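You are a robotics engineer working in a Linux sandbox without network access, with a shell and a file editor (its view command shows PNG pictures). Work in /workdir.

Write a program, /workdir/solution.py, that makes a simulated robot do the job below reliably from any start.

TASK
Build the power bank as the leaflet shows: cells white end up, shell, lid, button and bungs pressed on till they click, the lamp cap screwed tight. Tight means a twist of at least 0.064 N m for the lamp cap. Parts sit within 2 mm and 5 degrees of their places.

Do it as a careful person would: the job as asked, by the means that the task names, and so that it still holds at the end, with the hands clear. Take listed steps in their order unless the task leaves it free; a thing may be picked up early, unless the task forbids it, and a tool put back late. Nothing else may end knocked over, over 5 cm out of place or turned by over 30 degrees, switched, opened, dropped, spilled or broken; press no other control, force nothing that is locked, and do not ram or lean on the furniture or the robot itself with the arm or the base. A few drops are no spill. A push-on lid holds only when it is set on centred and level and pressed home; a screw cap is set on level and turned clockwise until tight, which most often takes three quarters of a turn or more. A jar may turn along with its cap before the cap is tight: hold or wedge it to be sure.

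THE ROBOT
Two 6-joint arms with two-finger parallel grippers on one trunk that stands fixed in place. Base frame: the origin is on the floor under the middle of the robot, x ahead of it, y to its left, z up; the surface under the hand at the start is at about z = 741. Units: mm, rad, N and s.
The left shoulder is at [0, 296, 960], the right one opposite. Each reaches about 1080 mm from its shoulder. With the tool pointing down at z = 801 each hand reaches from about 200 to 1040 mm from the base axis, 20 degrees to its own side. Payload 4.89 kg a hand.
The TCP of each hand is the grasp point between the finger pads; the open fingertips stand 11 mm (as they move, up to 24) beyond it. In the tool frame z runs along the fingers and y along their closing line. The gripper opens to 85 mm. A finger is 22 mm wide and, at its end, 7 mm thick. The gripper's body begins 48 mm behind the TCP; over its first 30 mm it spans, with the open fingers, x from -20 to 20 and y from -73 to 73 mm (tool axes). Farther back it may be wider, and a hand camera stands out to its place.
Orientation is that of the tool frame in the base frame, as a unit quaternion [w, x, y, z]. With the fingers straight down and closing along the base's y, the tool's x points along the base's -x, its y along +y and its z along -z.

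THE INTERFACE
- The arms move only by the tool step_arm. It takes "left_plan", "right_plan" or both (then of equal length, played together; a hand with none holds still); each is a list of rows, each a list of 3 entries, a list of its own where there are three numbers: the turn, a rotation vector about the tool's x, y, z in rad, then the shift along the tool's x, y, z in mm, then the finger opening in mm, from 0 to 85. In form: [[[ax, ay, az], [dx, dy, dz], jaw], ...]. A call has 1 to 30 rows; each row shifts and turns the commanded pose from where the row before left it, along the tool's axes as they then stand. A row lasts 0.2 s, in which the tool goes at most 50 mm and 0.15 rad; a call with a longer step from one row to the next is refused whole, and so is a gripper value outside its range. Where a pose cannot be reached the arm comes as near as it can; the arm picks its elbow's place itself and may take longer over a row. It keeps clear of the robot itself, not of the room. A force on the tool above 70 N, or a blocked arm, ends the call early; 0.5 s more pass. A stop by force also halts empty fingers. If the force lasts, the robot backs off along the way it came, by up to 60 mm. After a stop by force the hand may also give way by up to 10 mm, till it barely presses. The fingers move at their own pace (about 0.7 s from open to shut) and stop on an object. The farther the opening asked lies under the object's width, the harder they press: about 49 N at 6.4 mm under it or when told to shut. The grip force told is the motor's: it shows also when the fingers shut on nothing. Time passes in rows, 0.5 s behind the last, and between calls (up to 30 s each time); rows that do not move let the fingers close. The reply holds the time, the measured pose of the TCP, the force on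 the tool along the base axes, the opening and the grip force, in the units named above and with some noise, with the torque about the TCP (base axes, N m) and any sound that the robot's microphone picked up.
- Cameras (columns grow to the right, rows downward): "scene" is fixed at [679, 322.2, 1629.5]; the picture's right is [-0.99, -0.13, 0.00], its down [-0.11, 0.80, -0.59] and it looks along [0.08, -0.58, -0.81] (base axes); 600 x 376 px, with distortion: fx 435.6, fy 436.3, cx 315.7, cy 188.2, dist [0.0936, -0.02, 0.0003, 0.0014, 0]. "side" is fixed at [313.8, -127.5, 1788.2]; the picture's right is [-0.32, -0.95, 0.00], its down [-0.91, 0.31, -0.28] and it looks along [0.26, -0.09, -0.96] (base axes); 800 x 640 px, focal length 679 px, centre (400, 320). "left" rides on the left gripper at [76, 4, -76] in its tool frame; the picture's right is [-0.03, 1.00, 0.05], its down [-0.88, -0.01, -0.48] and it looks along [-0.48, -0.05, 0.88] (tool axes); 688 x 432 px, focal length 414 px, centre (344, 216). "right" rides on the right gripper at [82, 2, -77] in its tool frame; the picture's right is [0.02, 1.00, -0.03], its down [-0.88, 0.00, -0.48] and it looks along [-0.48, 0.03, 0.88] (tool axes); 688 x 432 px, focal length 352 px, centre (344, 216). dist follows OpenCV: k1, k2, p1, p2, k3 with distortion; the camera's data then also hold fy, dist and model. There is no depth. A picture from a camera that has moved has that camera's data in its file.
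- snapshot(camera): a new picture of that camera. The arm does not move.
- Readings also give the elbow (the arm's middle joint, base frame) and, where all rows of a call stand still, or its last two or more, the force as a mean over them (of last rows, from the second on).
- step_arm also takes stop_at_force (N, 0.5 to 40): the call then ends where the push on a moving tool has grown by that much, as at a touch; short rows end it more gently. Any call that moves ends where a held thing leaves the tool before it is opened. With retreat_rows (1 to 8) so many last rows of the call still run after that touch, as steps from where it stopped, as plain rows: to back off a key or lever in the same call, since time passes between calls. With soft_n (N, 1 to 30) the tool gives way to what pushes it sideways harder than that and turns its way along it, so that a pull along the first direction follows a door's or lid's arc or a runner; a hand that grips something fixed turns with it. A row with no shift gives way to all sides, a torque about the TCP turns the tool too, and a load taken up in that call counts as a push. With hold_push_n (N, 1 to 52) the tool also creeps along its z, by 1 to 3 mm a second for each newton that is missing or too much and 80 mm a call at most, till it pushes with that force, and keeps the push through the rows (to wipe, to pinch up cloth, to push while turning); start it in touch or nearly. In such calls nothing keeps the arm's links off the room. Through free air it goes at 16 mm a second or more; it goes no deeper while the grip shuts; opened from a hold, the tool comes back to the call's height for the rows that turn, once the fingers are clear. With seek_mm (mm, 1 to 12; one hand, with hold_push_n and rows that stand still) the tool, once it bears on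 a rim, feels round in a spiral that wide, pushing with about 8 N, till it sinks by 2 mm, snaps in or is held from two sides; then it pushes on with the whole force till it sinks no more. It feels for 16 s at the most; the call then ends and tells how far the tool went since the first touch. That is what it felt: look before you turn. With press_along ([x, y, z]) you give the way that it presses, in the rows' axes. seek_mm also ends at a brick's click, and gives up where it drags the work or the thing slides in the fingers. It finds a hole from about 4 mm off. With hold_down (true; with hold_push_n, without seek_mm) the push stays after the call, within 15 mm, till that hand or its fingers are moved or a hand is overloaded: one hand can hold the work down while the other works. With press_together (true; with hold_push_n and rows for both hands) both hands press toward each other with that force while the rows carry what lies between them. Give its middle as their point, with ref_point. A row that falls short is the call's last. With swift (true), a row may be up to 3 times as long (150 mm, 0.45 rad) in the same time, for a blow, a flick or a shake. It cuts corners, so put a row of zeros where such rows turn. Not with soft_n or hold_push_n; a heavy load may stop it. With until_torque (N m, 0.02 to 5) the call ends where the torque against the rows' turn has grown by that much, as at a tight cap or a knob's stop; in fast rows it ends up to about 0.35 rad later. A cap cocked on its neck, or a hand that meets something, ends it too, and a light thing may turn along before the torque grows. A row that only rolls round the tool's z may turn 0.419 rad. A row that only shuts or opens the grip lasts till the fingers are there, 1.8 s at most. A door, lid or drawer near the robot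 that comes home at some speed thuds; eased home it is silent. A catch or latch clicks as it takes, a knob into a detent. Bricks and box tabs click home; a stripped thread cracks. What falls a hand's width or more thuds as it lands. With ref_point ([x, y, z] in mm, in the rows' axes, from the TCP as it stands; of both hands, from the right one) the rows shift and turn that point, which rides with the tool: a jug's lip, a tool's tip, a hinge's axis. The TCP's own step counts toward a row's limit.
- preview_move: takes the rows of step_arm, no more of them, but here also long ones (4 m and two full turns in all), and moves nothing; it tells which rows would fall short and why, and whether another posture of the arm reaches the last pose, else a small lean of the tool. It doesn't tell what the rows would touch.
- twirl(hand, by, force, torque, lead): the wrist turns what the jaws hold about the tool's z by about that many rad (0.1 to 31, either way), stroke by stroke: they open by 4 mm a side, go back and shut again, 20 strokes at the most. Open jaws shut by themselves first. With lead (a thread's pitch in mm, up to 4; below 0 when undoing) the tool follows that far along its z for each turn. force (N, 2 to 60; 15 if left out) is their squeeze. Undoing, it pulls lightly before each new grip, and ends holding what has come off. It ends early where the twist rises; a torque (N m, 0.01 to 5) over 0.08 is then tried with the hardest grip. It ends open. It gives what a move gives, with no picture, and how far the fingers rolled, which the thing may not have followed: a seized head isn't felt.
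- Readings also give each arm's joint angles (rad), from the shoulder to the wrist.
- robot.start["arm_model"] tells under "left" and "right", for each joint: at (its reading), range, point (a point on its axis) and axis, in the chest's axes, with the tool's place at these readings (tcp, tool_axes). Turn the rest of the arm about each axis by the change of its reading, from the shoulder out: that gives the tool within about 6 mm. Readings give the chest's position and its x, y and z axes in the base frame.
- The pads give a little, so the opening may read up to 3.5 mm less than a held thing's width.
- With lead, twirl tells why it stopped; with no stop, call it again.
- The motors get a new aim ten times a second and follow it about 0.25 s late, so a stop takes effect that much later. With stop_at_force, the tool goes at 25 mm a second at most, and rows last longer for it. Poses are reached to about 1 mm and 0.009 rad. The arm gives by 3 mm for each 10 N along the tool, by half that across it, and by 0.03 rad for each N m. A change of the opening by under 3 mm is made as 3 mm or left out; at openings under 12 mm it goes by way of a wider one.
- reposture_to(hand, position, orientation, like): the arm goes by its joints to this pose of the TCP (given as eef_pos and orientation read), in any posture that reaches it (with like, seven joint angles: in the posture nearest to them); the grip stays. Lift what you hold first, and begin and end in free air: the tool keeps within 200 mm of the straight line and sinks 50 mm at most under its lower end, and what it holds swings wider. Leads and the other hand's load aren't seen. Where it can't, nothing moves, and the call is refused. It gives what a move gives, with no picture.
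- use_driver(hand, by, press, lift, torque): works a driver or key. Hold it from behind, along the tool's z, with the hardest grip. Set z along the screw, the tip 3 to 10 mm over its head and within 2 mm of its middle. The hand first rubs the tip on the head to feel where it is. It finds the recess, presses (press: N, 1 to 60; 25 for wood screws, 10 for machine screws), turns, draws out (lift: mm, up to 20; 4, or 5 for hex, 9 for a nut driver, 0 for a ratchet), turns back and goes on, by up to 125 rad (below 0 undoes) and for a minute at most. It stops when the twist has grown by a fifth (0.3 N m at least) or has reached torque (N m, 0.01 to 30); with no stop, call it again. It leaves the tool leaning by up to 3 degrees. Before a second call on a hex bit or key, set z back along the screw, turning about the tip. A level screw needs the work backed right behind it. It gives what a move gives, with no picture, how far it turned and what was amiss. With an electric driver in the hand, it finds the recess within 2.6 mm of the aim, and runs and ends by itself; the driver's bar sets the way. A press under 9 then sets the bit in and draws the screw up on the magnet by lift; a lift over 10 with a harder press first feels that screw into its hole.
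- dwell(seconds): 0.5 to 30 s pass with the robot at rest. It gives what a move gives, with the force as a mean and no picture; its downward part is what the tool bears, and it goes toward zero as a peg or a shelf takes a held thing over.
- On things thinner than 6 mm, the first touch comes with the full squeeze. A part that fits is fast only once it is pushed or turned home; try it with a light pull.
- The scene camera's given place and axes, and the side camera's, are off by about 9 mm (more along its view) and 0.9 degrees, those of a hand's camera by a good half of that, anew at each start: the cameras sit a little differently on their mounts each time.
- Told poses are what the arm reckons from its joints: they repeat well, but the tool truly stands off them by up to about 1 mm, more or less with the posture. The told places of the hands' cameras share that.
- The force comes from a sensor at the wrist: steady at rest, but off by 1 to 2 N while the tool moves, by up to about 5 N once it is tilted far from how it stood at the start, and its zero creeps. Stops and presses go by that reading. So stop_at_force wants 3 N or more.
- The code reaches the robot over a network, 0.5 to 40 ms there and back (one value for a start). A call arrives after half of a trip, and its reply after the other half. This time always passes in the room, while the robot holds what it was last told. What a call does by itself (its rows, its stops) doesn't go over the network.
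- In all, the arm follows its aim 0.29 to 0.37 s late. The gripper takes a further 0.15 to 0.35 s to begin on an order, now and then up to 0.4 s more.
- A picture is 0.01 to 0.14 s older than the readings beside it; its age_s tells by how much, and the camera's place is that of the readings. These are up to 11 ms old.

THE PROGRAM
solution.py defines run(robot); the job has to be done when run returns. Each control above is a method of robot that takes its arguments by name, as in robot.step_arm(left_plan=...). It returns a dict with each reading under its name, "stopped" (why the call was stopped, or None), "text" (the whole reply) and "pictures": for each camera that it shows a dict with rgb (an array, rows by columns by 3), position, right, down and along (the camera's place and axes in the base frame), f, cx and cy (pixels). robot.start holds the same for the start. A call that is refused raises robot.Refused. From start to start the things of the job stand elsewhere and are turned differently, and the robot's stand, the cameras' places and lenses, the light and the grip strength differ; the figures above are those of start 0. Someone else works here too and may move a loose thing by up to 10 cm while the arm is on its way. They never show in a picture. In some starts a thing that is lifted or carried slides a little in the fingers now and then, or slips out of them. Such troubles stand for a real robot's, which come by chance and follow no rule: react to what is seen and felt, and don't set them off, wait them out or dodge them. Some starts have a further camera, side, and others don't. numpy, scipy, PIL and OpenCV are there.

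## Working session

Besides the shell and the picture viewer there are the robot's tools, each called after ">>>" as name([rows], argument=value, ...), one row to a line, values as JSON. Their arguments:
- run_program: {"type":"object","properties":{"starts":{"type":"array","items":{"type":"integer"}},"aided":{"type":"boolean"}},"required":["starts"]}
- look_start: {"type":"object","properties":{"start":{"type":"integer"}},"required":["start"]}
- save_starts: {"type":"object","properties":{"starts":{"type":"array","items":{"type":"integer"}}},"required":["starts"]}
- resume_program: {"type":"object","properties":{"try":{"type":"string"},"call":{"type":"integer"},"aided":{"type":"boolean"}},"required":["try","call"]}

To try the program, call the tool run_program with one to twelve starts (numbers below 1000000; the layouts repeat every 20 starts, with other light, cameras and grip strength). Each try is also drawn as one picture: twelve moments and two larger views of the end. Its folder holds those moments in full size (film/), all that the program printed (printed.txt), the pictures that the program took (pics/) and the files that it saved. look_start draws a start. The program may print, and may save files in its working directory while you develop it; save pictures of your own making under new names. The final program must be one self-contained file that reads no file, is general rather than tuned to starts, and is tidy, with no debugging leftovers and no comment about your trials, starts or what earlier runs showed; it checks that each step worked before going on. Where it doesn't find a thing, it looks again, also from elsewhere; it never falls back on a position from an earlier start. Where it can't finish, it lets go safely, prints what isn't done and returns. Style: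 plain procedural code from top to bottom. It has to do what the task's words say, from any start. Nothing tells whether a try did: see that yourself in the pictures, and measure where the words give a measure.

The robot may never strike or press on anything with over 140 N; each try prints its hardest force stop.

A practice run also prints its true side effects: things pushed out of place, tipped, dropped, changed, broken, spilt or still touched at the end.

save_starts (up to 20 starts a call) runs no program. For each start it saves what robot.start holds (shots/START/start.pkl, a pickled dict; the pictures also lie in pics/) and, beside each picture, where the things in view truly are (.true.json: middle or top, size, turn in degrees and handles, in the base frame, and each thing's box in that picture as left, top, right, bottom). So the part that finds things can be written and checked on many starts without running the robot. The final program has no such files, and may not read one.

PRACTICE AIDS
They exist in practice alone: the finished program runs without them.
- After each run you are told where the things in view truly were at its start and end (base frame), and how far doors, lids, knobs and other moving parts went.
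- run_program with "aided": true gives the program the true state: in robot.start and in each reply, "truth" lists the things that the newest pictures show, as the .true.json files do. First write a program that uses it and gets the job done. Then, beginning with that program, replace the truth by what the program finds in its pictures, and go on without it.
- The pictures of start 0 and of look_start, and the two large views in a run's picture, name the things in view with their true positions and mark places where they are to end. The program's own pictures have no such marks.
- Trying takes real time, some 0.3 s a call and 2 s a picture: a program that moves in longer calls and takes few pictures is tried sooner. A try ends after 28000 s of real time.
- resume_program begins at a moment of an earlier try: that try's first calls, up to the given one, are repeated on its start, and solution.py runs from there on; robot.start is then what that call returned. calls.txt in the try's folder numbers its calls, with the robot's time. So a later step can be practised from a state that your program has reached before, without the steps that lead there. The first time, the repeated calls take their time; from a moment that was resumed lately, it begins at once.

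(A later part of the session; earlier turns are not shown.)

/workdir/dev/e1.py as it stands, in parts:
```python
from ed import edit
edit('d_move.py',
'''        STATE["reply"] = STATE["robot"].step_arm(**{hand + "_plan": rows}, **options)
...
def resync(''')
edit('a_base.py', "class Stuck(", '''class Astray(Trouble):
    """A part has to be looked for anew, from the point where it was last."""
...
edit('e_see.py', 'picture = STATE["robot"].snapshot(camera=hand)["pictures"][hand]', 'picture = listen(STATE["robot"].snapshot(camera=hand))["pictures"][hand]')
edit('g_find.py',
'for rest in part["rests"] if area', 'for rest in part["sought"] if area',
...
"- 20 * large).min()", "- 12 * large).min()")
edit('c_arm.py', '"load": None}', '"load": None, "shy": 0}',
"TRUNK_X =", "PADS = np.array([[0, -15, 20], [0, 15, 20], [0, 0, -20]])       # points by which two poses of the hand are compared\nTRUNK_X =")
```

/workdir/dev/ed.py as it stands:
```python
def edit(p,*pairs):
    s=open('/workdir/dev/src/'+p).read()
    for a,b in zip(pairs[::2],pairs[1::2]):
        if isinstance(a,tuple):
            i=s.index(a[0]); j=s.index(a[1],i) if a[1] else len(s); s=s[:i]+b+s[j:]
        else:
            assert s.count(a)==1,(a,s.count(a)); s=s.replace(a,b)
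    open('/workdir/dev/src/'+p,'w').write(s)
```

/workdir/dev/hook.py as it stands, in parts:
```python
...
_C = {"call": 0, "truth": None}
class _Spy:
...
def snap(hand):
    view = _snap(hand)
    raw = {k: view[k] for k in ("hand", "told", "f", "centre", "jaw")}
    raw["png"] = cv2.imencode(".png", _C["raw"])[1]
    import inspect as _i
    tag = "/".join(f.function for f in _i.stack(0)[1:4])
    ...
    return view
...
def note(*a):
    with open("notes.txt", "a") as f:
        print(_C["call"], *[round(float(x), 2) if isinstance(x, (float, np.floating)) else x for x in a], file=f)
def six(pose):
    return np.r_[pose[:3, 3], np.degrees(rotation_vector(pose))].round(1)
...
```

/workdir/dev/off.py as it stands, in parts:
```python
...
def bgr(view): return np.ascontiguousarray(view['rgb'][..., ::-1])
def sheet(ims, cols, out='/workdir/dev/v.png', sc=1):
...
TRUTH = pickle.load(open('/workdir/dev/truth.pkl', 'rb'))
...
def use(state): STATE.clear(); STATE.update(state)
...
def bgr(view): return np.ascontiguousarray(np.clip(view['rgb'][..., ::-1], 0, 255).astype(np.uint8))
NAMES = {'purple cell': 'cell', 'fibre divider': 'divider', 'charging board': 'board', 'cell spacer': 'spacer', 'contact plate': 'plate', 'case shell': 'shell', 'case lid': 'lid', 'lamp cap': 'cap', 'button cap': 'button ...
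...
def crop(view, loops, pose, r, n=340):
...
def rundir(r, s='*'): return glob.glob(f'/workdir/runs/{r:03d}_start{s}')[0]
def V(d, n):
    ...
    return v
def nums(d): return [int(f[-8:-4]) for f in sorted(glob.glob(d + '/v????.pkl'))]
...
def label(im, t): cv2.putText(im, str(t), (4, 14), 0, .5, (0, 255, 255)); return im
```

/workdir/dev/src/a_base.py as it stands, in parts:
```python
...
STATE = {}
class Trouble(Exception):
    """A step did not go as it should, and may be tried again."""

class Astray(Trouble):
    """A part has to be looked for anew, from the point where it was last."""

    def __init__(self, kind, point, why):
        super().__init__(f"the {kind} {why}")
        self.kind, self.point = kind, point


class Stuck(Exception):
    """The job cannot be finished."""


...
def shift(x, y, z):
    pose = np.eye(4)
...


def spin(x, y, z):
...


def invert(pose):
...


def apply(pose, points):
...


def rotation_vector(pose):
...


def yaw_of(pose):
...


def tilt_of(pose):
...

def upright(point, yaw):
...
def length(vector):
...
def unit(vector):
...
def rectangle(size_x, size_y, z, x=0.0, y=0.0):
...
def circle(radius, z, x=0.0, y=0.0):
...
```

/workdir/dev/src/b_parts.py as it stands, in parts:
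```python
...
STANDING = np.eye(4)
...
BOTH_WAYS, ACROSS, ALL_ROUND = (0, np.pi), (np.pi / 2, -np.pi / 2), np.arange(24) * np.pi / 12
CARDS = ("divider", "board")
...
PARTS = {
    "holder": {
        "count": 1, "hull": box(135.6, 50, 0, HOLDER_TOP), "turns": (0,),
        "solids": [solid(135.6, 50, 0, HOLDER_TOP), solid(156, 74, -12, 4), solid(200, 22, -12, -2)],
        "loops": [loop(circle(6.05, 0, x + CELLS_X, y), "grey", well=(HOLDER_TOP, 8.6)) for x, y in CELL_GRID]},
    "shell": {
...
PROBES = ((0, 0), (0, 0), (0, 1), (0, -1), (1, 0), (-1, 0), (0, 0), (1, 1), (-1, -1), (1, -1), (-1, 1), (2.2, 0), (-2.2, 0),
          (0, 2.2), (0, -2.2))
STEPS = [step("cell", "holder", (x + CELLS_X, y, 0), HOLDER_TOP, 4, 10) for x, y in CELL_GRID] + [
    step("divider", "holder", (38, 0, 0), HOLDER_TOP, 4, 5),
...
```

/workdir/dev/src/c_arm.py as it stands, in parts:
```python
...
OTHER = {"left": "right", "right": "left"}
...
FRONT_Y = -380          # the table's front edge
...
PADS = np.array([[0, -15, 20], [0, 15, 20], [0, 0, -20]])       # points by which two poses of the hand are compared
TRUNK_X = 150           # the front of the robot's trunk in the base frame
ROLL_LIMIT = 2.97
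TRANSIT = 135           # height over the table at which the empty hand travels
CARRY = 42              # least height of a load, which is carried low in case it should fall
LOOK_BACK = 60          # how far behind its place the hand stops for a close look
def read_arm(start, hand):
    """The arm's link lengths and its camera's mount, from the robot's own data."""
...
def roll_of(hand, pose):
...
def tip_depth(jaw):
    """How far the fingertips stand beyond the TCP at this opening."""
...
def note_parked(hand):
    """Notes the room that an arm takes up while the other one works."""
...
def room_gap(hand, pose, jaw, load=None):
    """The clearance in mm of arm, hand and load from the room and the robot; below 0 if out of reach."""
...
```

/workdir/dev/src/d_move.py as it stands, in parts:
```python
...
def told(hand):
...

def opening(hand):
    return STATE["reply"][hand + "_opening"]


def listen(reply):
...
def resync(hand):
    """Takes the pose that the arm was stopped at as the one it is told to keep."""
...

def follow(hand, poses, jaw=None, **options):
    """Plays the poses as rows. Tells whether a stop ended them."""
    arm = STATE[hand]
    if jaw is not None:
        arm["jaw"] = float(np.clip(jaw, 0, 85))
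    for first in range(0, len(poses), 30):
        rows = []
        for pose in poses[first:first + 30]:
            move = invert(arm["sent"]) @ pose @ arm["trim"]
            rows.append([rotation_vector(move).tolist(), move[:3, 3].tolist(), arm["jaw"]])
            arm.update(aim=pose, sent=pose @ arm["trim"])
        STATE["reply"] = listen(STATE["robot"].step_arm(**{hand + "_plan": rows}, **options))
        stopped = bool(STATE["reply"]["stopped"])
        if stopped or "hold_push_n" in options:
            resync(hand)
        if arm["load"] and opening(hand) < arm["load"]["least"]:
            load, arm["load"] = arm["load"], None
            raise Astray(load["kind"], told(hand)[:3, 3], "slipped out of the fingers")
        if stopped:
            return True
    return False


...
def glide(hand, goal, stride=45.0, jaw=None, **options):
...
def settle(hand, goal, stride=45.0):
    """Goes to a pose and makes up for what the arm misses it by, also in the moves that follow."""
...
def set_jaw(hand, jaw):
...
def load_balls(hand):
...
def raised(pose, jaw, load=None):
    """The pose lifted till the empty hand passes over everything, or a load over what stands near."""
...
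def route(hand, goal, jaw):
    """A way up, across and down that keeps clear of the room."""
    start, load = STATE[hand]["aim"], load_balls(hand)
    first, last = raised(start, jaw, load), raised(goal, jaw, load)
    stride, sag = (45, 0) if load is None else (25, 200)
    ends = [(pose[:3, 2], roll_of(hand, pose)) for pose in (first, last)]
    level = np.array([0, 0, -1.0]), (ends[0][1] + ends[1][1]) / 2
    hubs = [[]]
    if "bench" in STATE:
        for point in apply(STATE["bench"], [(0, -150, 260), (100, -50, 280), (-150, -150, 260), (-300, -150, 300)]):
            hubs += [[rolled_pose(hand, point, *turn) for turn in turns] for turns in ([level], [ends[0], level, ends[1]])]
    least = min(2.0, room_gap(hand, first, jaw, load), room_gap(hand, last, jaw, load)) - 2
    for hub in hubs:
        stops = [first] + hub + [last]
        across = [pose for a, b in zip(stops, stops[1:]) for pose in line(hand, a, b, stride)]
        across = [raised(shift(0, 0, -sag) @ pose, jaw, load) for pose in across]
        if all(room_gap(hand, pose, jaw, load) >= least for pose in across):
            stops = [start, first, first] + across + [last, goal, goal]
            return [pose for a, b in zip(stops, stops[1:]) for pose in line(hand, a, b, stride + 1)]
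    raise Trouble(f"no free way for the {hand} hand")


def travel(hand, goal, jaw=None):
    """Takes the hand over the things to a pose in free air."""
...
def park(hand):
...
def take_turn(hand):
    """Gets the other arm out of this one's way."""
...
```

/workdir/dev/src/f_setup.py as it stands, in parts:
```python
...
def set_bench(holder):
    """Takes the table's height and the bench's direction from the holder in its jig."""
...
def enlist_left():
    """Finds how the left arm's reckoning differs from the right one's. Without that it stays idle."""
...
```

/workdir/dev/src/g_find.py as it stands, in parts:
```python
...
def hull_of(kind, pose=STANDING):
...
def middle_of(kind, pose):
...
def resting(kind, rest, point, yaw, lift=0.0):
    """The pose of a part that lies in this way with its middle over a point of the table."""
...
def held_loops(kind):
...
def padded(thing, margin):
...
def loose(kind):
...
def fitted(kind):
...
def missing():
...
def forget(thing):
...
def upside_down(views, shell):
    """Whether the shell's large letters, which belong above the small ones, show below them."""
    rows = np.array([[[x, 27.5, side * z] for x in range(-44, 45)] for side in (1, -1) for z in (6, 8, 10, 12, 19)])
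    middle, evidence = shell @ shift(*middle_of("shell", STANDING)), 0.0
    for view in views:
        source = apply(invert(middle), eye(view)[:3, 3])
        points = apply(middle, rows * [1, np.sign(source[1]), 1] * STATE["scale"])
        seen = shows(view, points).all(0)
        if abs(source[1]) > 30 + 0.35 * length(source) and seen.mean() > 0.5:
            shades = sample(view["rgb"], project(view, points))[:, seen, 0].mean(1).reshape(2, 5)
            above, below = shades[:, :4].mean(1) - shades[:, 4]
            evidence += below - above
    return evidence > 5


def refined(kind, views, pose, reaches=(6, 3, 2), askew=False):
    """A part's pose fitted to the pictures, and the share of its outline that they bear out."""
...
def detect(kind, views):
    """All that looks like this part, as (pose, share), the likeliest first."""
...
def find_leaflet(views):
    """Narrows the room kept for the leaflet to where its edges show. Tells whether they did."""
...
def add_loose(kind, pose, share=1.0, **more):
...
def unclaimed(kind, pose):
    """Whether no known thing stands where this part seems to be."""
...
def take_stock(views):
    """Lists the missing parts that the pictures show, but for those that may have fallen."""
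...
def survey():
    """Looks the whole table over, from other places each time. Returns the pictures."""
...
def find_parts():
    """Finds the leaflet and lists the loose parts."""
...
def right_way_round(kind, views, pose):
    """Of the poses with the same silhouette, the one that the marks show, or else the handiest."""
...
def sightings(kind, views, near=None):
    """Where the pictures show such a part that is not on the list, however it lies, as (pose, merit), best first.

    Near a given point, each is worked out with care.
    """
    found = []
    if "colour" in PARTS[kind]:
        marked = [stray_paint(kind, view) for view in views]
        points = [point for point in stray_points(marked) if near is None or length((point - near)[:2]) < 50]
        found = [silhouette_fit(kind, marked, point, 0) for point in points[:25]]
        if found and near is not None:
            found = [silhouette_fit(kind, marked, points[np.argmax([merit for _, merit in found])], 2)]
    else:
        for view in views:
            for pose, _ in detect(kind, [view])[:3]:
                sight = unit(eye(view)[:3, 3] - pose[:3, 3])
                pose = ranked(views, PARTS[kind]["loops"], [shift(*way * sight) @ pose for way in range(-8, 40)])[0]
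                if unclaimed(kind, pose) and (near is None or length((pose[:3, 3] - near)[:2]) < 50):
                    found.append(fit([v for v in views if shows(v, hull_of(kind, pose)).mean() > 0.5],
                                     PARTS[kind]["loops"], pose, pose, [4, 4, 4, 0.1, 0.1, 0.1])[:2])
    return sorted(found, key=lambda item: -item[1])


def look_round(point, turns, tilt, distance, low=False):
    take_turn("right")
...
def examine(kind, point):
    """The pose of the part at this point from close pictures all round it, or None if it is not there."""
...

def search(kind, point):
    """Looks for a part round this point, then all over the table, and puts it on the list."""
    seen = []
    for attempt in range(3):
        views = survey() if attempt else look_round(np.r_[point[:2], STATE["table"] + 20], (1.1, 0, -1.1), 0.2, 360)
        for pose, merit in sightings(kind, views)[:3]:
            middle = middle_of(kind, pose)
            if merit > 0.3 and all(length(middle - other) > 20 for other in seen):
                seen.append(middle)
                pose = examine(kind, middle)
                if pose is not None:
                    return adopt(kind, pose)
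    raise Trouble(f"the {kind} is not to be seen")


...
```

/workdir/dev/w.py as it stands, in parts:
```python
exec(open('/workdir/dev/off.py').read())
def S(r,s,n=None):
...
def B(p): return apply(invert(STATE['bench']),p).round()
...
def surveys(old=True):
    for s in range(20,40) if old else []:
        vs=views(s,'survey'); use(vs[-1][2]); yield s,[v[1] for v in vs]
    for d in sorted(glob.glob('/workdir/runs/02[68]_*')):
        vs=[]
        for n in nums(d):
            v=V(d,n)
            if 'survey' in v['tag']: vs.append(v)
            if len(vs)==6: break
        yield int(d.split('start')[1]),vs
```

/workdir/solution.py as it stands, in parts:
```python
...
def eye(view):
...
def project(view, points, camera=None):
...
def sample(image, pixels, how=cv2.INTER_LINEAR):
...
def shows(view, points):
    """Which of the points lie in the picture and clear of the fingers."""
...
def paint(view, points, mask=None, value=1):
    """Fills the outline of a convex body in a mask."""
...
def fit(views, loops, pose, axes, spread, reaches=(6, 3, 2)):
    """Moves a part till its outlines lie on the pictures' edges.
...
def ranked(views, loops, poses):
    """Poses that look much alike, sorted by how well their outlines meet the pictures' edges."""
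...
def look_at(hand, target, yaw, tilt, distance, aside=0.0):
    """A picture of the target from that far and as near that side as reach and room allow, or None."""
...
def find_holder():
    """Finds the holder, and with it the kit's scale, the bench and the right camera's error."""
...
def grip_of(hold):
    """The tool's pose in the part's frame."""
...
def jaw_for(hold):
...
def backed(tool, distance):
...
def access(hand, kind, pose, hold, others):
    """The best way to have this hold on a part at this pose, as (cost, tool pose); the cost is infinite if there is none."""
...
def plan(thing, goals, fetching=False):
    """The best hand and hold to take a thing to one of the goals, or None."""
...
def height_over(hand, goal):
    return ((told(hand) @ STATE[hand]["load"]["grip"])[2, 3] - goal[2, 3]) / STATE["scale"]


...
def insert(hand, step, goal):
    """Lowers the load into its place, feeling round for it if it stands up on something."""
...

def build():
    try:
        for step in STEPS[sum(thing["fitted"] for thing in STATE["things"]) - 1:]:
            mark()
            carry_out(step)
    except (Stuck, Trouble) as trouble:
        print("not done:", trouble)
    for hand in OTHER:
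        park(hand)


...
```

View /workdir/dev/v.png

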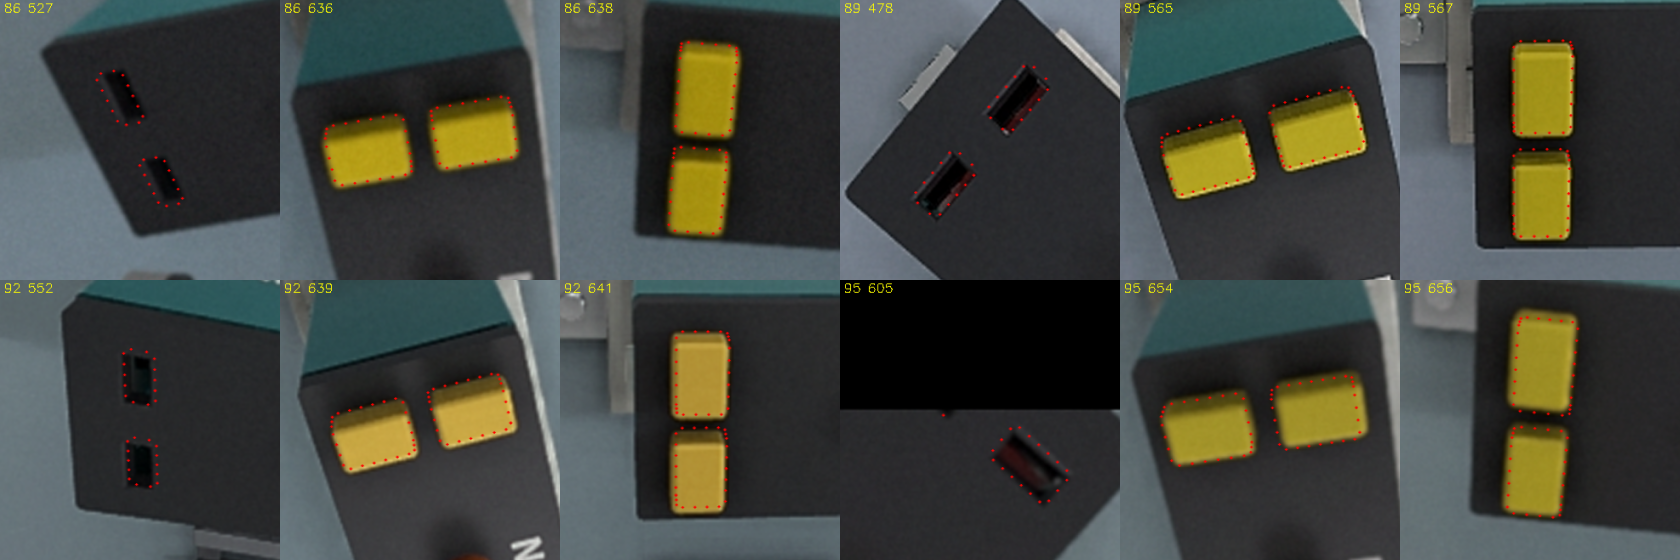

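```bash
cd /workdir/dev; cat > src/i_carry.py <<'E'
# ---------------------------------------------------------------- picking up and setting down

def close_looks(hand, hover):
    """Two pictures of what lies before the hand at this pose: one from the side, then one from there."""
    high = backed(hover, (raised(hover, 85) - hover)[2, 3] / -hover[2, 2])
    views = []
    for roll in sorted((1.3, -1.3, 0.7, -0.7), key=lambda roll: (-abs(roll), abs(roll_of(hand, hover) + roll))):
        side = raised(high @ spin(0, 0, roll), 85)
        if not views and room_gap(hand, side, 85) > 8:
            travel(hand, side, 85)
            views.append(snap(hand))
    travel(hand, hover, 85)
    return views + [snap(hand)]


def take_aim(thing, way):
    """Has a close look at a thing. Returns the tool's pose for the planned hold on it."""
    kind, hand = thing["kind"], way["hand"]
    take_turn(hand)
    views = close_looks(hand, backed(way["take"], LOOK_BACK))
    pose, _ = refined(kind, views, thing["pose"], (10, 5, 3, 2), thing["askew"])
    share = refined(kind, views[-1:], pose, (2,), thing["askew"])[1]
    note(kind, hand, way["hold"]["tilt"], way["hold"]["aside"], "cost", way["cost"], "share", share, six(invert(thing["pose"]) @ pose), "z", pose[2, 3] - STATE["table"])
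    if share < (0.2 if thing["askew"] else 0.35):
        forget(thing)
        lose(kind, thing["pose"], "is not where it was seen")
    take = pose @ invert(thing["pose"]) @ way["take"]
    thing["pose"] = pose
    take_stock(views)
    if length(apply(take, PADS) - apply(way["take"], PADS)).mean() > 6:
        raise Trouble(f"the {kind} lies otherwise than it seemed")
    return take


def pick_up(thing, way):
    """Takes a thing in the planned way and lifts it."""
    kind, hand, hold = thing["kind"], way["hand"], way["hold"]
    take = take_aim(thing, way)
    width = hold["width"] * STATE["scale"]
    shut = max(0, width - hold["squeeze"])
    least = (width + shut) / 2
    set_jaw(hand, jaw_for(hold))
    settle(hand, backed(take, 30))
    if glide(hand, take, 4, stop_at_force=6):
        mishap = "could not be reached, as the fingers met something"
    elif not thing["askew"] and noted("last look", refined(kind, [snap(hand)], thing["pose"], (3, 2))[1]) < 0.18:
        mishap = "is no longer between the fingers"
    else:
        set_jaw(hand, shut)
        note("grip", opening(hand) - width, STATE["reply"][hand + "_force"])
        mishap = None if max(least, width - 3.5) < opening(hand) < width + 2.5 else "was not gripped as it should be"
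    if mishap:
        STATE["snags"].append(take)
        set_jaw(hand, jaw_for(hold))
        glide(hand, backed(take, LOOK_BACK), 9)
        forget(thing)
        lose(kind, thing["pose"], mishap)
    miss = invert(told(hand)) @ take
    STATE[hand]["load"] = {
        "kind": kind, "hold": hold, "least": least, "down": down_in_hand(hand), "askew": thing["askew"],
        "origin": take @ invert(grip_of(hold)), "balls": np.insert(hull_of(kind), 3, 2.0, axis=1),
        "grip": shift(miss[0, 3], 0, miss[2, 3]) @ spin(0, rotation_vector(miss)[1], 0) @ invert(grip_of(hold))}
    forget(thing)
    glide(hand, shift(0, 0, 25) @ take, 5)


def down_in_hand(hand):
    """The angle from the fingers' direction to straight down."""
    return np.arctan2(*-STATE[hand]["aim"][2, [0, 2]])


def look_in_hand(hand):
    """Measures how far the load has slid and turned between the pads."""
    load = STATE[hand]["load"]
    kind, grip, card = load["kind"], load["grip"], load["kind"] in CARDS
    view, loops = {**snap(hand), "told": STATE[hand]["mount"]}, held_loops(kind)
    pivot = shift(*apply(grip, 2 * middle_of(kind, STANDING))) if card else shift(0, 0, tip_depth(opening(hand)) - 8)
    downs = np.linspace(load["down"], down_in_hand(hand), 1 + int(15 * abs(load["down"] - down_in_hand(hand))))
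    swung = [pivot @ spin(0, turn, 0) @ invert(pivot) @ grip for turn in (np.arange(-0.1, 0.101, 0.01) if card else [0])]
    start = ranked([view], loops, [shift(*apply(spin(0, down, 0), [0, 0, way])) @ pose
                                   for way in np.arange(-14, 20, 0.5) for down in downs for pose in swung])[0]
    axes, aside = pivot @ spin(0, downs.mean(), 0), 2.0 * (len(downs) > 1)
    slid, share, _, _ = fit([view], loops, start, axes, [aside, 0.3, 3, 0.003, 0.05 * card, 0.003], (4, 2, 2))
    turned, better, _, _ = fit([view], loops, start, axes, [3, 0.3, 3, 0.003, 0.1, 0.003], (12, 6, 3, 2))
    if better > max(share + 0.25, 0.55):
        slid = turned
    sights = unit(hull_of(kind, grip) - eye(view)[:3, 3])
    if card or length(np.cross(sights, hull_of(kind, slid) - hull_of(kind, grip))).max() > 1.7:
        load["grip"] = slid
    note("in hand", share, better, six(invert(axes) @ slid @ invert(grip) @ axes)[[0, 1, 2, 4]], "" if load["grip"] is grip or card else "SLID")


def holding_at(hand, pose):
    """The tool's pose that brings the load to this pose."""
    return pose @ invert(STATE[hand]["load"]["grip"])


def height_over(hand, goal):
    return ((told(hand) @ STATE[hand]["load"]["grip"])[2, 3] - goal[2, 3]) / STATE["scale"]


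def press(hand, forces):
    """Pushes straight down, harder and harder, till a sound is heard."""
    for force in forces:
        if not STATE["sounds"]:
            aim = STATE[hand]["aim"]
            inward = SPLAY * force * unit((STATE[hand]["base"] - aim[:3, 3]) * [1, 1, 0])
            follow(hand, [shift(*inward * min(row / 3, 1)) @ aim for row in range(1, 7)],
                   hold_push_n=force, press_along=(-aim[2, :3]).tolist())
            note("press", force, STATE["reply"][hand + "_force"], (told(hand) - aim)[:3, 3], STATE["sounds"])


def lower(hand, goal, step):
    """Lowers the load to a goal, feeling round for it if it stands up on something. Tells whether it went in."""
    entry = step["entry"] * STATE["scale"] + 3
    STATE["sounds"] = []
    for tried, (x, y) in enumerate(PROBES):
        if tried:
            glide(hand, shift(0, 0, max(8, goal[2, 3] + entry + 3 - told_load(hand)[2, 3])) @ STATE[hand]["aim"], 5)
        if x == y == 0:
            travel(hand, raised(holding_at(hand, goal), STATE[hand]["jaw"], load_balls(hand)))
            look_in_hand(hand)
        put = holding_at(hand, goal)
        across = unit(put[:3, 1] * [1, 1, 0])
        put = shift(*x * np.cross(across, [0, 0, -1]) + y * across) @ put
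        settle(hand, shift(0, 0, entry) @ put, 8)
        glide(hand, shift(0, 0, -8) @ put, 1.2, stop_at_force=step["push"])
        note("down", x, y, height_over(hand, goal), STATE["reply"].get("heard"))
        entered = height_over(hand, goal) < step["seated"]
        if step["finish"] == "click":
            press(hand, PUSHES[:entered])
            entered = STATE["sounds"] or height_over(hand, goal) < 2.8
        if entered:
            return True
    return False


def let_go(hand):
    """Opens the fingers and draws them off the load."""
    load, STATE[hand]["load"] = STATE[hand]["load"], None
    set_jaw(hand, jaw_for(load["hold"]))
    glide(hand, backed(STATE[hand]["aim"], 45), 9)


def set_down(hand, goal):
    """Leaves the load at a place. A part that lay askew may settle otherwise, and is looked at anew."""
    kind, askew = STATE[hand]["load"]["kind"], STATE[hand]["load"]["askew"]
    down = lower(hand, goal, step(kind, None, None, 20, 5, 4))
    let_go(hand)
    if down and not askew:
        add_loose(kind, goal, fetched=True)
    else:
        STATE["astray"][kind] = goal


def free_places(thing):
    """Poses for a thing where a fresh picture shows bare table before the holder, each with a cost."""
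    kind, bench = thing["kind"], STATE["bench"]
    take_turn("right")
    view = look_at("right", apply(bench, [-60, -210, 0]), yaw_of(bench) + np.pi / 2, 0.25, 440)
    if view is None:
        return []
    image = np.log(cv2.GaussianBlur(view["rgb"], (0, 0), 1.2) + 25)
    bare = np.float32(cv2.morphologyEx(image, cv2.MORPH_GRADIENT, np.ones((3, 3))).max(2) < 0.06)
    paint(view, padded(thing, 6), bare, 1)
    for other in STATE["things"]:
        if other is not thing:
            paint(view, padded(other, 0), bare, 0)
    x, y = np.meshgrid(np.arange(-460, 360, 2), np.arange(FRONT_Y, 0, 2))
    ground = apply(bench, np.stack([x, y, 0 * x], -1))
    clutter = 1 - sample(bare * view["free"], project(view, ground))
    rests = PARTS[kind]["rests"][:None if thing["askew"] or tilt_of(thing["pose"]) > 0.5 else 1]
    lifts = (0, 4, 8) if thing["askew"] and kind in ("button", "bung") else (0,)
    places = []
    for rest in rests:
        for yaw in (0,) if rest is STANDING and PARTS[kind]["turns"] is ALL_ROUND else ALL_ROUND[::2]:
            outline = apply(spin(0, 0, yaw), rectangle(*np.ptp(hull_of(kind, rest), axis=0)[:2] + 48, 0))
            foot = cv2.fillConvexPoly(np.zeros((131, 131), np.float32), np.int32(outline[:, :2] / 2 + 65.5), 1)
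            costs = 200 * cv2.filter2D(clutter, -1, foot / foot.sum()) + np.hypot(x + 80, y + 200) / 200
            costs[(y + outline[:, 1].min() < FRONT_Y + 30) | (abs(x + 50) > 270)] = np.inf
            for _ in range(4):
                best = np.unravel_index(costs.argmin(), costs.shape)
                places += [(resting(kind, rest, ground[best], yaw_of(bench) + yaw, lift),
                            costs[best] + lift + 15 * (rest is not rests[0])) for lift in lifts if costs[best] < 15]
                costs[np.hypot(x - x[best], y - y[best]) < 70] = np.inf
    note("free", len(places), np.sort([cost for _, cost in places])[:12:3])
    return places


E
cat > src/j_build.py <<'E'
# ---------------------------------------------------------------- building

def goal_of(step):
    """Where the step's part belongs: on its base as that was seen, squared with the holder."""
    base, holder = fitted(step["base"])[0]["pose"], fitted("holder")[0]["pose"]
    return upright(base[:3, 3], yaw_of(holder)) @ shift(*np.multiply(step["place"], STATE["scale"]))


def sits_at(pose, goal):
    return np.abs(pose - goal)[:3, 3].max() < 4 and tilt_of(pose) < 0.12


def inspect(hand, kind, goal):
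    """The pose in which the part is seen at its goal, or None if it is not."""
    views = close_looks(hand, backed(STATE[hand]["aim"], 25))
    loops = held_loops(kind)[kind == "cell":]
    if kind in CARDS:
        start = ranked(views, loops, [goal @ spin(0, lean, 0) for lean in np.arange(-0.07, 0.071, 0.005)])[0]
        pose, share, _, _ = fit(views, loops, start, goal, [0.3, 1, 2, 0, 0.03, 0.02])
    else:
        pose, share, _, _ = fit(views, loops, goal, goal, [2, 2, 2, 0, 0, 0.03])
    note("SEEN", kind, share, six(invert(goal) @ pose))
    return pose if share > 0.3 and sits_at(pose, goal) else None


def clicked():
    """Whether the part was heard to snap home and has not popped off since."""
    return STATE["sounds"][-1:] in (["snap"], ["click"])


def click_home(hand, kind, goal):
    """Presses the load on and lets go. If it has not clicked by then, the fingertips push on its top."""
    press(hand, PUSHES[1:-2])
    note("in", height_over(hand, goal))
    let_go(hand)
    hold = PARTS[kind]["holds"][0]
    jaw = hold["width"] * STATE["scale"] - 8
    _, tool = access(hand, kind, goal, hold, STATE["things"])
    for _ in range(2):
        if not clicked() and tool is not None:
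            tool[2, 3] = goal[2, 3] + hold["high"] * STATE["scale"] + tip_depth(jaw)
            travel(hand, backed(tool, 40), jaw)
            settle(hand, backed(tool, 12), 8)
            STATE["sounds"] = []
            glide(hand, backed(tool, -5), 1.2, stop_at_force=5)
            press(hand, PUSHES)
            glide(hand, backed(tool, 40), 9)
    if not clicked():
        lose(kind, goal, "did not click")


def twirl(hand, angle):
    """Turns the cap. Tells whether the wrist felt it go tight."""
    command(hand, "twirl", hand=hand, by=angle, force=25, torque=TWIST, lead=float(np.sign(angle)))
    resync(hand)
    note("twirl", STATE["reply"]["fingers rolled"], STATE["reply"]["stopped"], STATE["sounds"])
    return "torque asked" in str(STATE["reply"]["stopped"])


def screw_home(hand, goal):
    """Turns the cap from its place on the neck till it is tight and is seen to be down on the lid."""
    load, STATE[hand]["load"] = STATE[hand]["load"], None
    pose, home = goal, goal @ shift(0, 0, -THREAD * STATE["scale"])
    tight = False
    for _ in range(4):
        tool = shift(0, 0, (pose - goal)[2, 3]) @ goal @ grip_of(load["hold"])
        if length((told(hand) - tool)[:3, 3]) > 3:
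            set_jaw(hand, jaw_for(load["hold"]))
            settle(hand, backed(tool, 20), 9)
            glide(hand, tool, 4, stop_at_force=6)
        if tight:
            twirl(hand, -5.0)       # it went tight too soon, so it is turned back to find the thread
        tight = twirl(hand, 30.0)
        glide(hand, backed(STATE[hand]["aim"], 45), 9, jaw_for(load["hold"]))
        pose = inspect(hand, "cap", shift(0, 0, 1) @ home)
        if pose is None:
            lose("cap", goal, "does not sit on its neck")
        if tight and (pose - home)[2, 3] < 1.4:
            return pose
    raise Stuck("the cap does not get tight")


def choose(kind, goal):
    """The loose part that is best to take, and the way to take it straight to the goal, if there is one."""
    if kind in STATE["astray"] or not loose(kind):
        search(kind)
    if not loose(kind):
        raise Stuck(f"no loose {kind} is to be seen")
    likely = sorted(loose(kind), key=lambda thing: -thing["share"])[:PARTS[kind]["count"] - len(fitted(kind))]
    options = [(plan(thing, [(goal, 0)]), thing) for thing in likely]
    way, thing = min(options, key=lambda option: (not sits_at(option[1]["pose"], goal), option[1]["askew"],
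                                                  option[0]["cost"] if option[0] else np.inf))
    return thing, way


def fit_part(step):
    """One go at a step. Returns the part's pose if it is now in place, None if it was only brought nearer."""
    kind, goal = step["kind"], goal_of(step)
    thing, way = choose(kind, goal)
    if sits_at(thing["pose"], goal) and not step["finish"]:
        forget(thing)
        return goal
    if way is None or kind not in CARDS and (thing["askew"] or way["cost"] > 7 and not thing["fetched"]):
        nearer = plan(thing, free_places(thing), fetching=True)
        if nearer:
            pick_up(thing, nearer)
            return set_down(nearer["hand"], nearer["goal"])
    if way is None:
        forget(thing)
        lose(kind, thing["pose"], "lies where no hand gets at it")
    hand, reckoning = way["hand"], STATE[way["hand"]]["reckoning"]
    goal = reckoning @ way["goal"]
    pick_up(thing, way)
    if not lower(hand, goal, step):
        raise Trouble(f"the {kind} does not go in")
    if step["finish"] == "screw":
        return screw_home(hand, goal)
    if step["finish"] == "click":
        click_home(hand, kind, goal)
    else:
        let_go(hand)
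    pose = inspect(hand, kind, goal)
    if pose is None and not step["finish"]:
        lose(kind, goal, "is not seen in its place")
    return way["goal"] if pose is None else invert(reckoning) @ shift(0, 0, (goal - pose)[2, 3]) @ pose


def clear_hand(hand):
    """Puts back what the hand still holds, and draws it up."""
    arm = STATE[hand]
    if arm["load"]:
        glide(hand, raised(arm["aim"], arm["jaw"], load_balls(hand)), 5)
        set_down(hand, arm["load"]["origin"])
    if raised(arm["aim"], arm["jaw"])[2, 3] > arm["aim"][2, 3] + 1:
        glide(hand, raised(arm["aim"], arm["jaw"]), 15)


def carry_out(step):
    for hand in OTHER:
        STATE[hand]["shy"] = 0
    for attempt in range(12):
        try:
            for hand in OTHER if attempt else []:
                clear_hand(hand)
            mark()
            pose = fit_part(step)
            if pose is not None:
                return STATE["things"].append({"kind": step["kind"], "pose": pose, "fitted": True})
        except Trouble as trouble:
            print(trouble)
            note("TROUBLE", trouble, STATE["reply"]["stopped"], STATE["reply"].get("heard"))
    raise Stuck(f"the {step['kind']} could not be fitted")


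def steps_left():
    return STEPS[sum(thing["fitted"] and thing["kind"] != "holder" for thing in STATE["things"]):]


def retire(hand):
    """Leaves the hand empty and out of the way. A load that cannot be put back is set down where it is."""
    for attempt in range(2):
        try:
            if attempt and STATE[hand]["load"]:
                glide(hand, shift(0, 0, STATE["table"] - told(hand)[2, 3]) @ STATE[hand]["aim"], 3, stop_at_force=4)
                let_go(hand)
            clear_hand(hand)
            return park(hand)
        except (Trouble, Stuck) as trouble:
            print(trouble)


def run(robot):
    STATE.clear()
    STATE.update(robot=robot, reply=robot.start, table=741.0, scale=1.0, things=[], astray={}, stands=[], snags=[],
                 sounds=[], knocks=0, surveys=0)
    for hand in OTHER:
        STATE[hand] = read_arm(robot.start, hand)
        note_parked(hand)
    try:
        for hand in OTHER:
            park(hand)
        find_holder()
        find_parts()
        enlist_left()
        for step in steps_left():
            carry_out(step)
    except (Trouble, Stuck) as trouble:
        print(trouble)
    for hand in OTHER:
        retire(hand)
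    print("not done: " + ", ".join(step["kind"] for step in steps_left()) if steps_left() else "the power bank is built")
E
python3 - <<'E'
import sys; sys.path.insert(0,'/workdir/dev')
from ed import edit
edit('a_base.py', ('class Astray','class Stuck'), '')
edit('b_parts.py', 'STEPS = [step("cell"', '''PUSHES = (15, 22, 28, 34, 40, 46, 52)       # N; the last two are more than a grip holds
TWIST = 0.16            # N m; well over what the cap needs, as the wrist's reading is noisy
THREAD = 3.2            # how far the cap sinks as it is screwed on
STEPS = [step("cell"''')
edit('c_arm.py','ROLL_LIMIT = 2.97\n','ROLL_LIMIT = 2.97\nSPLAY = 0.05            # how far the arm gives outward for each newton that it pushes down\n')
edit('d_move.py',
 'def opening(hand)', '''def told_load(hand):
    return told(hand) @ STATE[hand]["load"]["grip"]


def opening(hand)''',
 'def follow(hand', '''def command(side, control, **arguments):
    try:
        STATE["reply"] = listen(getattr(STATE["robot"], control)(**arguments))
    except STATE["robot"].Refused as refusal:
        resync(side)
        raise Trouble(f"the {side} arm refused a move: {refusal}") from None


def lose(kind, pose, why):
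    """Gives up this go, and notes that the part has to be looked for, starting from this pose."""
    STATE["astray"][kind] = pose
    raise Trouble(f"the {kind} {why}")


def follow(hand''',
 '''        STATE["reply"] = listen(STATE["robot"].step_arm(**{hand + "_plan": rows}, **options))\n''',
 '''        command(hand, "step_arm", **{hand + "_plan": rows}, **options)\n''',
 '''            raise Astray(load["kind"], told(hand)[:3, 3], "slipped out of the fingers")''',
 '''            lose(load["kind"], told(hand) @ load["grip"], "slipped out of the fingers")''',
 '''    raise Trouble(f"no free way for''','''    STATE[hand]["shy"] += 6
    raise Trouble(f"no free way for''')
edit('i_carry.py','''((told(hand) @ STATE[hand]["load"]["grip"])[2, 3] - goal[2, 3]) / STATE["scale"]''','''(told_load(hand) - goal)[2, 3] / STATE["scale"]''')
edit('g_find.py',
 ('''        for view in views:
            for pose, _ in detect(kind, [view])[:3]:''','''    return sorted(found, key=lambda item: -item[1])\n\n\ndef look_round'''),
 '''        loops = PARTS[kind]["loops"]
        starts = [ranked(views, loops, [shift(*way * unit((eye(view) - pose)[:3, 3])) @ pose for way in range(-8, 40)])[0]
                  for view in views for pose, _ in detect(kind, [view])[:3]]
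        starts = [pose for pose in starts if unclaimed(kind, pose)]
        if kind in STATE["astray"]:
            starts.append(ranked(views, loops, [shift(0, 0, -fall) @ STATE["astray"][kind] for fall in range(-15, 130)])[0])
        found = [fit([view for view in views if shows(view, hull_of(kind, pose)).mean() > 0.5], loops, pose, pose,
                     [4, 4, 4, 0.1, 0.1, 0.1])[:2] for pose in starts if near is None or length((pose[:3, 3] - near)[:2]) < 50]
''',
 ('def search(kind, point)', None), '''def search(kind):
    """Looks for a part round the place where it was last, then all over the table, and lists it if it is found."""
    last, seen = STATE["astray"].get(kind), []
    for attempt in range(3):
        if attempt or last is None:
            views = survey()
        else:
            views = look_round(np.r_[middle_of(kind, last)[:2], STATE["table"] + 20], (1.1, 0, -1.1), 0.2, 360)
        take_stock(views)
        if last is None and loose(kind):
            return
        for pose, merit in sightings(kind, views)[:3]:
            middle = middle_of(kind, pose)
            note("sighting", kind, merit, apply(invert(STATE["bench"]), middle))
            if merit > 0.3 and all(length(middle - other) > 20 for other in seen):
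                seen.append(middle)
                pose = examine(kind, middle)
                if pose is not None:
                    STATE["astray"].pop(kind, None)
                    return adopt(kind, pose)
    STATE["astray"].pop(kind, None)
    take_stock(views)


def adopt(kind, pose):
    """Lists a part as it was found, as standing if it nearly does."""
    level = upright(middle_of(kind, pose), yaw_of(pose)) @ shift(*-middle_of(kind, STANDING))
    askew = length(hull_of(kind, pose) - hull_of(kind, level)).max() > (4 if kind in CARDS else 2.5)
    if abs(level[2, 3] - STATE["table"]) < 2:
        level[2, 3] = STATE["table"]
    add_loose(kind, pose if askew else level, askew=askew)


''')
s=open('/workdir/dev/hook.py').read()
s=s[:s.index('def six(pose)')]+'''def noted(name, value):
    note(name, value); return value
def six(pose):
    return np.r_[pose[:3, 3], np.degrees(rotation_vector(pose))].round(1)
def patch_state():
    for k, v in dict(knocks=0, snags=[], astray={}, surveys=1).items(): STATE.setdefault(k, v)
    STATE["right"].setdefault("reckoning", np.eye(4))
    if STATE["left"].get("calibrated"): STATE["left"].setdefault("reckoning", np.eye(4))
    for h in OTHER: STATE[h].setdefault("shy", 0)
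    for t in STATE["things"]: t.setdefault("askew", False); t.setdefault("fetched", False)
def build():
    try:
        for step in steps_left()[:globals().get("_STEPS")]:
            carry_out(step)
    except (Trouble, Stuck) as trouble:
        print(trouble)
    for hand in OTHER:
        retire(hand)
    print("left:", len(steps_left()))
_run = run
def run(robot):
    spy = _Spy(robot)
    if "_RESUME" in globals():
        _C["call"] = _RESUME[0]
        STATE.update(_pickle.loads(_RESUME[1]), robot=spy)
        if "right_eef_pos" in robot.start:
            STATE["reply"] = robot.start
        patch_state()
        return globals().get("resumed", build)()
    return _run(spy)
'''
open('/workdir/dev/hook.py','w').write(s)
o=open('/workdir/dev/off.py').read()
o+='''def noted(n,v): return v
def mark(*a): pass
'''+s[s.index('def patch_state'):s.index('def build')].replace('for t in STATE["things"]','for t in STATE.get("things",[])')+'''def use(state): STATE.clear(); STATE.update(state); patch_state()
'''
open('/workdir/dev/off.py','w').write(o)
E
./build.sh hook.py; python3 -m pyflakes ../solution.py 2>&1 | head; awk 'length>125' src/*.py | grep -v "note(" | wc -l
```

```text
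python3.13: No module named pyflakes
2
```

```bash
cd /workdir/dev; python3 - <<'E'
from ed import edit
edit('i_carry.py','''        if step["finish"] == "click":
            press(hand, PUSHES[:entered])
''','''        if entered and step["finish"] == "click":
            press(hand, PUSHES[:1])
''')
E
cat > d5.py <<'E'
exec(open('/workdir/dev/w.py').read())
def note(*a): pass
for s,vs in surveys():
    t=time.time()
    h=STATE['things'][0]['pose'] if 'things' in STATE else None
    set_bench(h); STATE['stands']=[]
    ok=find_leaflet(vs); take_stock(vs)
    bad=[]
    for th in STATE['things'][1:]:
        T=[t_ for t_ in TRUTH[s%20] if any(n in t_['name'] and k==th['kind'] for n,k in NAMES.items())]
        if T:
            e=min(length(np.array(t_['centre'][:2])-middle_of(th['kind'],th['pose'])[:2]) for t_ in T)
            if e>5: bad.append((th['kind'],round(e),round(th['share'],2)))
    print(s,ok,'missing',missing(),'n',len(STATE['things']),'bad',bad,'lid',[round(t_['share'],2) for t_ in loose('lid')],round(time.time()-t))
E
cat d1.py | head -20; python3 d5.py
```

```text
exec(open('off.py').read())
kinds=sys.argv[1].split(',') if len(sys.argv)>1 and sys.argv[1]!='all' else ['cell','divider','board','spacer','plate','shell','lid','cap','button','bung']
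starts=[int(a) for a in sys.argv[2:]] or range(20,40)
T={}
for s in starts:
    V=views(s,'survey'); use(V[-1][2]); STATE['scale']=V[0][2]['scale']
    STATE['table']=STATE['right']['holder'][2,3]-12.3-10*(STATE['scale']-1); set_bench(STATE['right']['holder'])
    vs=[v for t,v,st in V if v['hand']=='right' or s not in (20,38,39)]
    STATE['things']=[]
    lp,ls=find_leaflet(vs); lp=invert(STATE['bench'])@lp
    line=f'{s}:'+(' leaf %s %.2f %.2f %.2f'%(lp[:2,3].round(),yaw_of(lp),tilt_of(lp),ls) if 'lid' in kinds else '')
    for k in kinds:
        t0=time.time(); F=detect(k,vs); T[k]=T.get(k,0)+time.time()-t0
        tr=[t for t in TRUTH[s-20] if NAMES[t['name']]==k]
        STATE['things']+=[dict(kind=k,pose=p,fitted=False) for p,sh in F[:1]]
        good=[];bad=[];hit=set()
        for p,sh in F:
            d=[length(middle_of(k,p)[:2]-t['centre'][:2]) for t in tr]
            if d and min(d)<6: good.append((sh,min(d))); hit.add(np.argmin(d))
            else: bad.append((sh,apply(invert(STATE['bench']),middle_of(k,p))))Traceback (most recent call last):
  File "/workdir/dev/d5.py", line 6, in <module>
    set_bench(h); STATE['stands']=[]
    ~~~~~~~~~^^^
  File "<string>", line 813, in set_bench
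TypeError: 'NoneType' object is not subscriptable
```

```bash
cd /workdir/dev; sed -i "s/    h=STATE\['things'\].*/    h=STATE['right']['holder'] if s<40 else STATE['things'][0]['pose']; vs=[v for v in vs if v['hand']=='right' or s not in (20,38,39)]/" d5.py; sed -i "s/use(vs\[-1\]\[2\]); yield/use(vs[-1][2]); STATE['scale']=vs[0][2]['scale']; yield/" w.py; nproc; python3 d5.py
```

```text
2
20 True missing [] n 19 bad [] lid [np.float64(0.98)] 5
21 True missing [] n 19 bad [] lid [np.float64(0.95)] 5
22 True missing [] n 19 bad [] lid [np.float64(0.76)] 8
23 True missing [] n 19 bad [] lid [np.float64(0.95)] 8
24 True missing [] n 19 bad [] lid [np.float64(0.93)] 8
25 True missing [] n 19 bad [] lid [np.float64(0.99)] 8
26 True missing [] n 19 bad [] lid [np.float64(0.97)] 5
27 True missing ['button'] n 18 bad [] lid [np.float64(0.88)] 5
28 True missing [] n 19 bad [] lid [np.float64(0.84)] 9
29 True missing [] n 19 bad [] lid [np.float64(0.87)] 8
30 True missing [] n 19 bad [] lid [np.float64(0.93)] 7
31 True missing ['shell'] n 18 bad [] lid [np.float64(0.94)] 7
32 True missing [] n 19 bad [] lid [np.float64(0.91)] 7
33 True missing ['shell'] n 18 bad [] lid [np.float64(0.99)] 7
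34 True missing [] n 19 bad [] lid [np.float64(0.99)] 8
35 True missing ['shell'] n 18 bad [] lid [np.float64(0.94)] 8
36 True missing [] n 19 bad [] lid [np.float64(0.98)] 7
37 True missing [] n 19 bad [] lid [np.float64(0.98)] 7
38 True missing [] n 19 bad [] lid [np.float64(0.98)] 5
39 True missing [] n 19 bad [] lid [np.float64(0.86)] 5
60 True missing [] n 19 bad [] lid [np.float64(0.91)] 7
62 True missing [] n 19 bad [] lid [np.float64(0.98)] 6
65 True missing [] n 19 bad [] lid [np.float64(0.95)] 6
71 True missing [] n 19 bad [] lid [np.float64(0.97)] 8
74 True missing [] n 19 bad [] lid [np.float64(0.93)] 7
77 True missing [] n 19 bad [] lid [np.float64(0.99)] 7
83 True missing [] n 19 bad [] lid [np.float64(0.95)] 7
86 True missing [] n 19 bad [] lid [np.float64(0.97)] 7
87 True missing ['button'] n 18 bad [] lid [np.float64(0.99)] 7
88 True missing [] n 19 bad [] lid [np.float64(0.95)] 7
89 True missing [] n 19 bad [] lid [np.float64(0.99)] 7
90 True missing [] n 19 bad [] lid [np.float64(0.98)] 6
92 True missing [] n 19 bad [] lid [np.float64(0.88)] 6
93 True missing [] n 19 bad [] lid [np.float64(0.98)] 7
95 True missing [] n 19 bad [] lid [np.float64(0.91)] 7
96 True missing [] n 19 bad [] lid [np.float64(0.98)] 7
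98 True missing [] n 19 bad [] lid [np.float64(0.94)] 8
99 True missing [] n 19 bad [] lid [np.float64(0.87)] 7
```

```bash
cd /workdir/dev; cat > d6.py <<'E'
exec(open('/workdir/dev/w.py').read())
ims=[]
for s in (31,33,35,27):
    vs=views(s,'survey'); use(vs[-1][2]); STATE['scale']=vs[0][2]['scale']; vs=[v[1] for v in vs]
    set_bench(STATE['right']['holder']); STATE['stands']=[]
    ok=find_leaflet(vs); k='shell' if s>30 else 'button'
    T=[t for t in TRUTH[s%20] if NAMES[t['name']]==k][0]
    print(s,B(T['centre']),T['size_mm'] if 'size_mm' in T else T.get('size'),[(B(middle_of(k,p)),round(sh,2),unclaimed(k,p)) for p,sh in detect(k,vs)], STATE['scale'])
    v=min(vs,key=lambda v:length(project(v,np.array(T['centre']))-v['centre'])); im=bgr(v); cv2.circle(im,tuple(int(a) for a in project(v,np.array(T['centre']))),5,(0,0,255)); ims.append(im)
sheet(ims,2,sc=.8)
E
python3 d6.py
```

```text
31 [305. 234.  28.] [147.0, 57.0, 83.0] [] 1.0461272257515595
33 [341. 226.  30.] [152.0, 59.0, 86.0] [] 1.0778338412190767
35 [292. 151.  41.] [144.0, 56.0, 82.0] [] 1.0250566130298542
27 [ 27. 101.   5.] [14.0, 14.0, 9.0] [] 0.9246288579477864
```

View /workdir/dev/v.png

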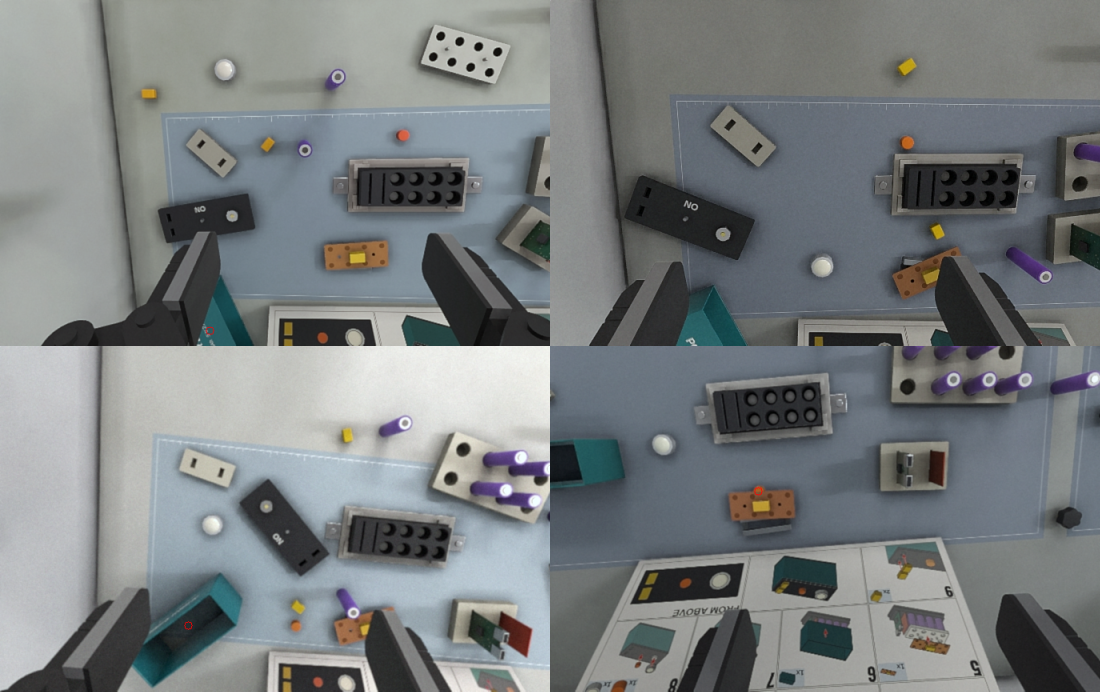

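```bash
cd /workdir/dev; cat > d7.py <<'E'
exec(open('/workdir/dev/w.py').read())
ims=[]
for r,s in ((28,88),(28,96),(28,99),(28,92),(28,95),(28,83),(28,87),(28,90),(28,93),(26,60),(26,65),(26,71),(26,77),(26,62)):
    d=rundir(r,s)
    for l in open(d+'/notes.txt'):
        if 'TROUBLE' in l and 'slipped' in l:
            n=int(l.split()[0]); k=l.split()[3]
            ns=[m for m in nums(d) if m>n][:2]; vs=[V(d,m) for m in ns]
            if not vs or 'carry_out' not in vs[0]['tag']: continue
            t=time.time(); F=sightings(k,vs); t1=time.time()-t
            print(r,s,n,k,[(B(middle_of(k,p)),round(float(m),2)) for p,m in F[:3]],round(t1,1))
            if F:
                t=time.time(); p,m=sightings(k,vs,middle_of(k,F[0][0]))[0]; p=right_way_round(k,vs,p); q,sh=refined(k,vs,p,(3,2),True)
                print('   ',B(middle_of(k,q)),round(m,2),round(sh,2),np.degrees(tilt_of(q)).round(),round(time.time()-t,1))
                ims+=[label(crop(v,held_loops(k),q,20+length(np.ptp(hull_of(k),axis=0))*.7,240),f'{s} {k}') for v in vs]
sheet(ims,6)
E
python3 d7.py
```

```text
28 88 254 cell [(array([-221.,  -62.,   10.]), 0.81)] 0.1
ends 0.0 0.0
    [-217.  -60.   22.] 0.93 0.79 95.0 0.4
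28 96 123 cell [(array([-248.,  -46.,   33.]), 0.56)] 0.1
ends 0.04076999 0.0
    [-248.  -49.   30.] 0.64 0.38 14.0 0.4
28 87 331 spacer [(array([-149., -166.,    5.]), 1.0), (array([-149., -166.,    5.]), 1.0)] 0.3
    [-149. -166.    5.] 1.0 1.0 0.0 0.4
26 60 78 cell [(array([-352.,  -79.,   10.]), 0.91)] 0.1
ends 0.0 0.0
    [-352.  -79.    9.] 0.96 0.97 91.0 0.4
26 60 126 cell [(array([-131.,  -62.,   10.]), 0.9), (array([-343.,  -68.,   11.]), 0.7)] 0.1
ends 0.0 0.0
    [-131.  -61.   10.] 0.97 0.9 91.0 0.4
```

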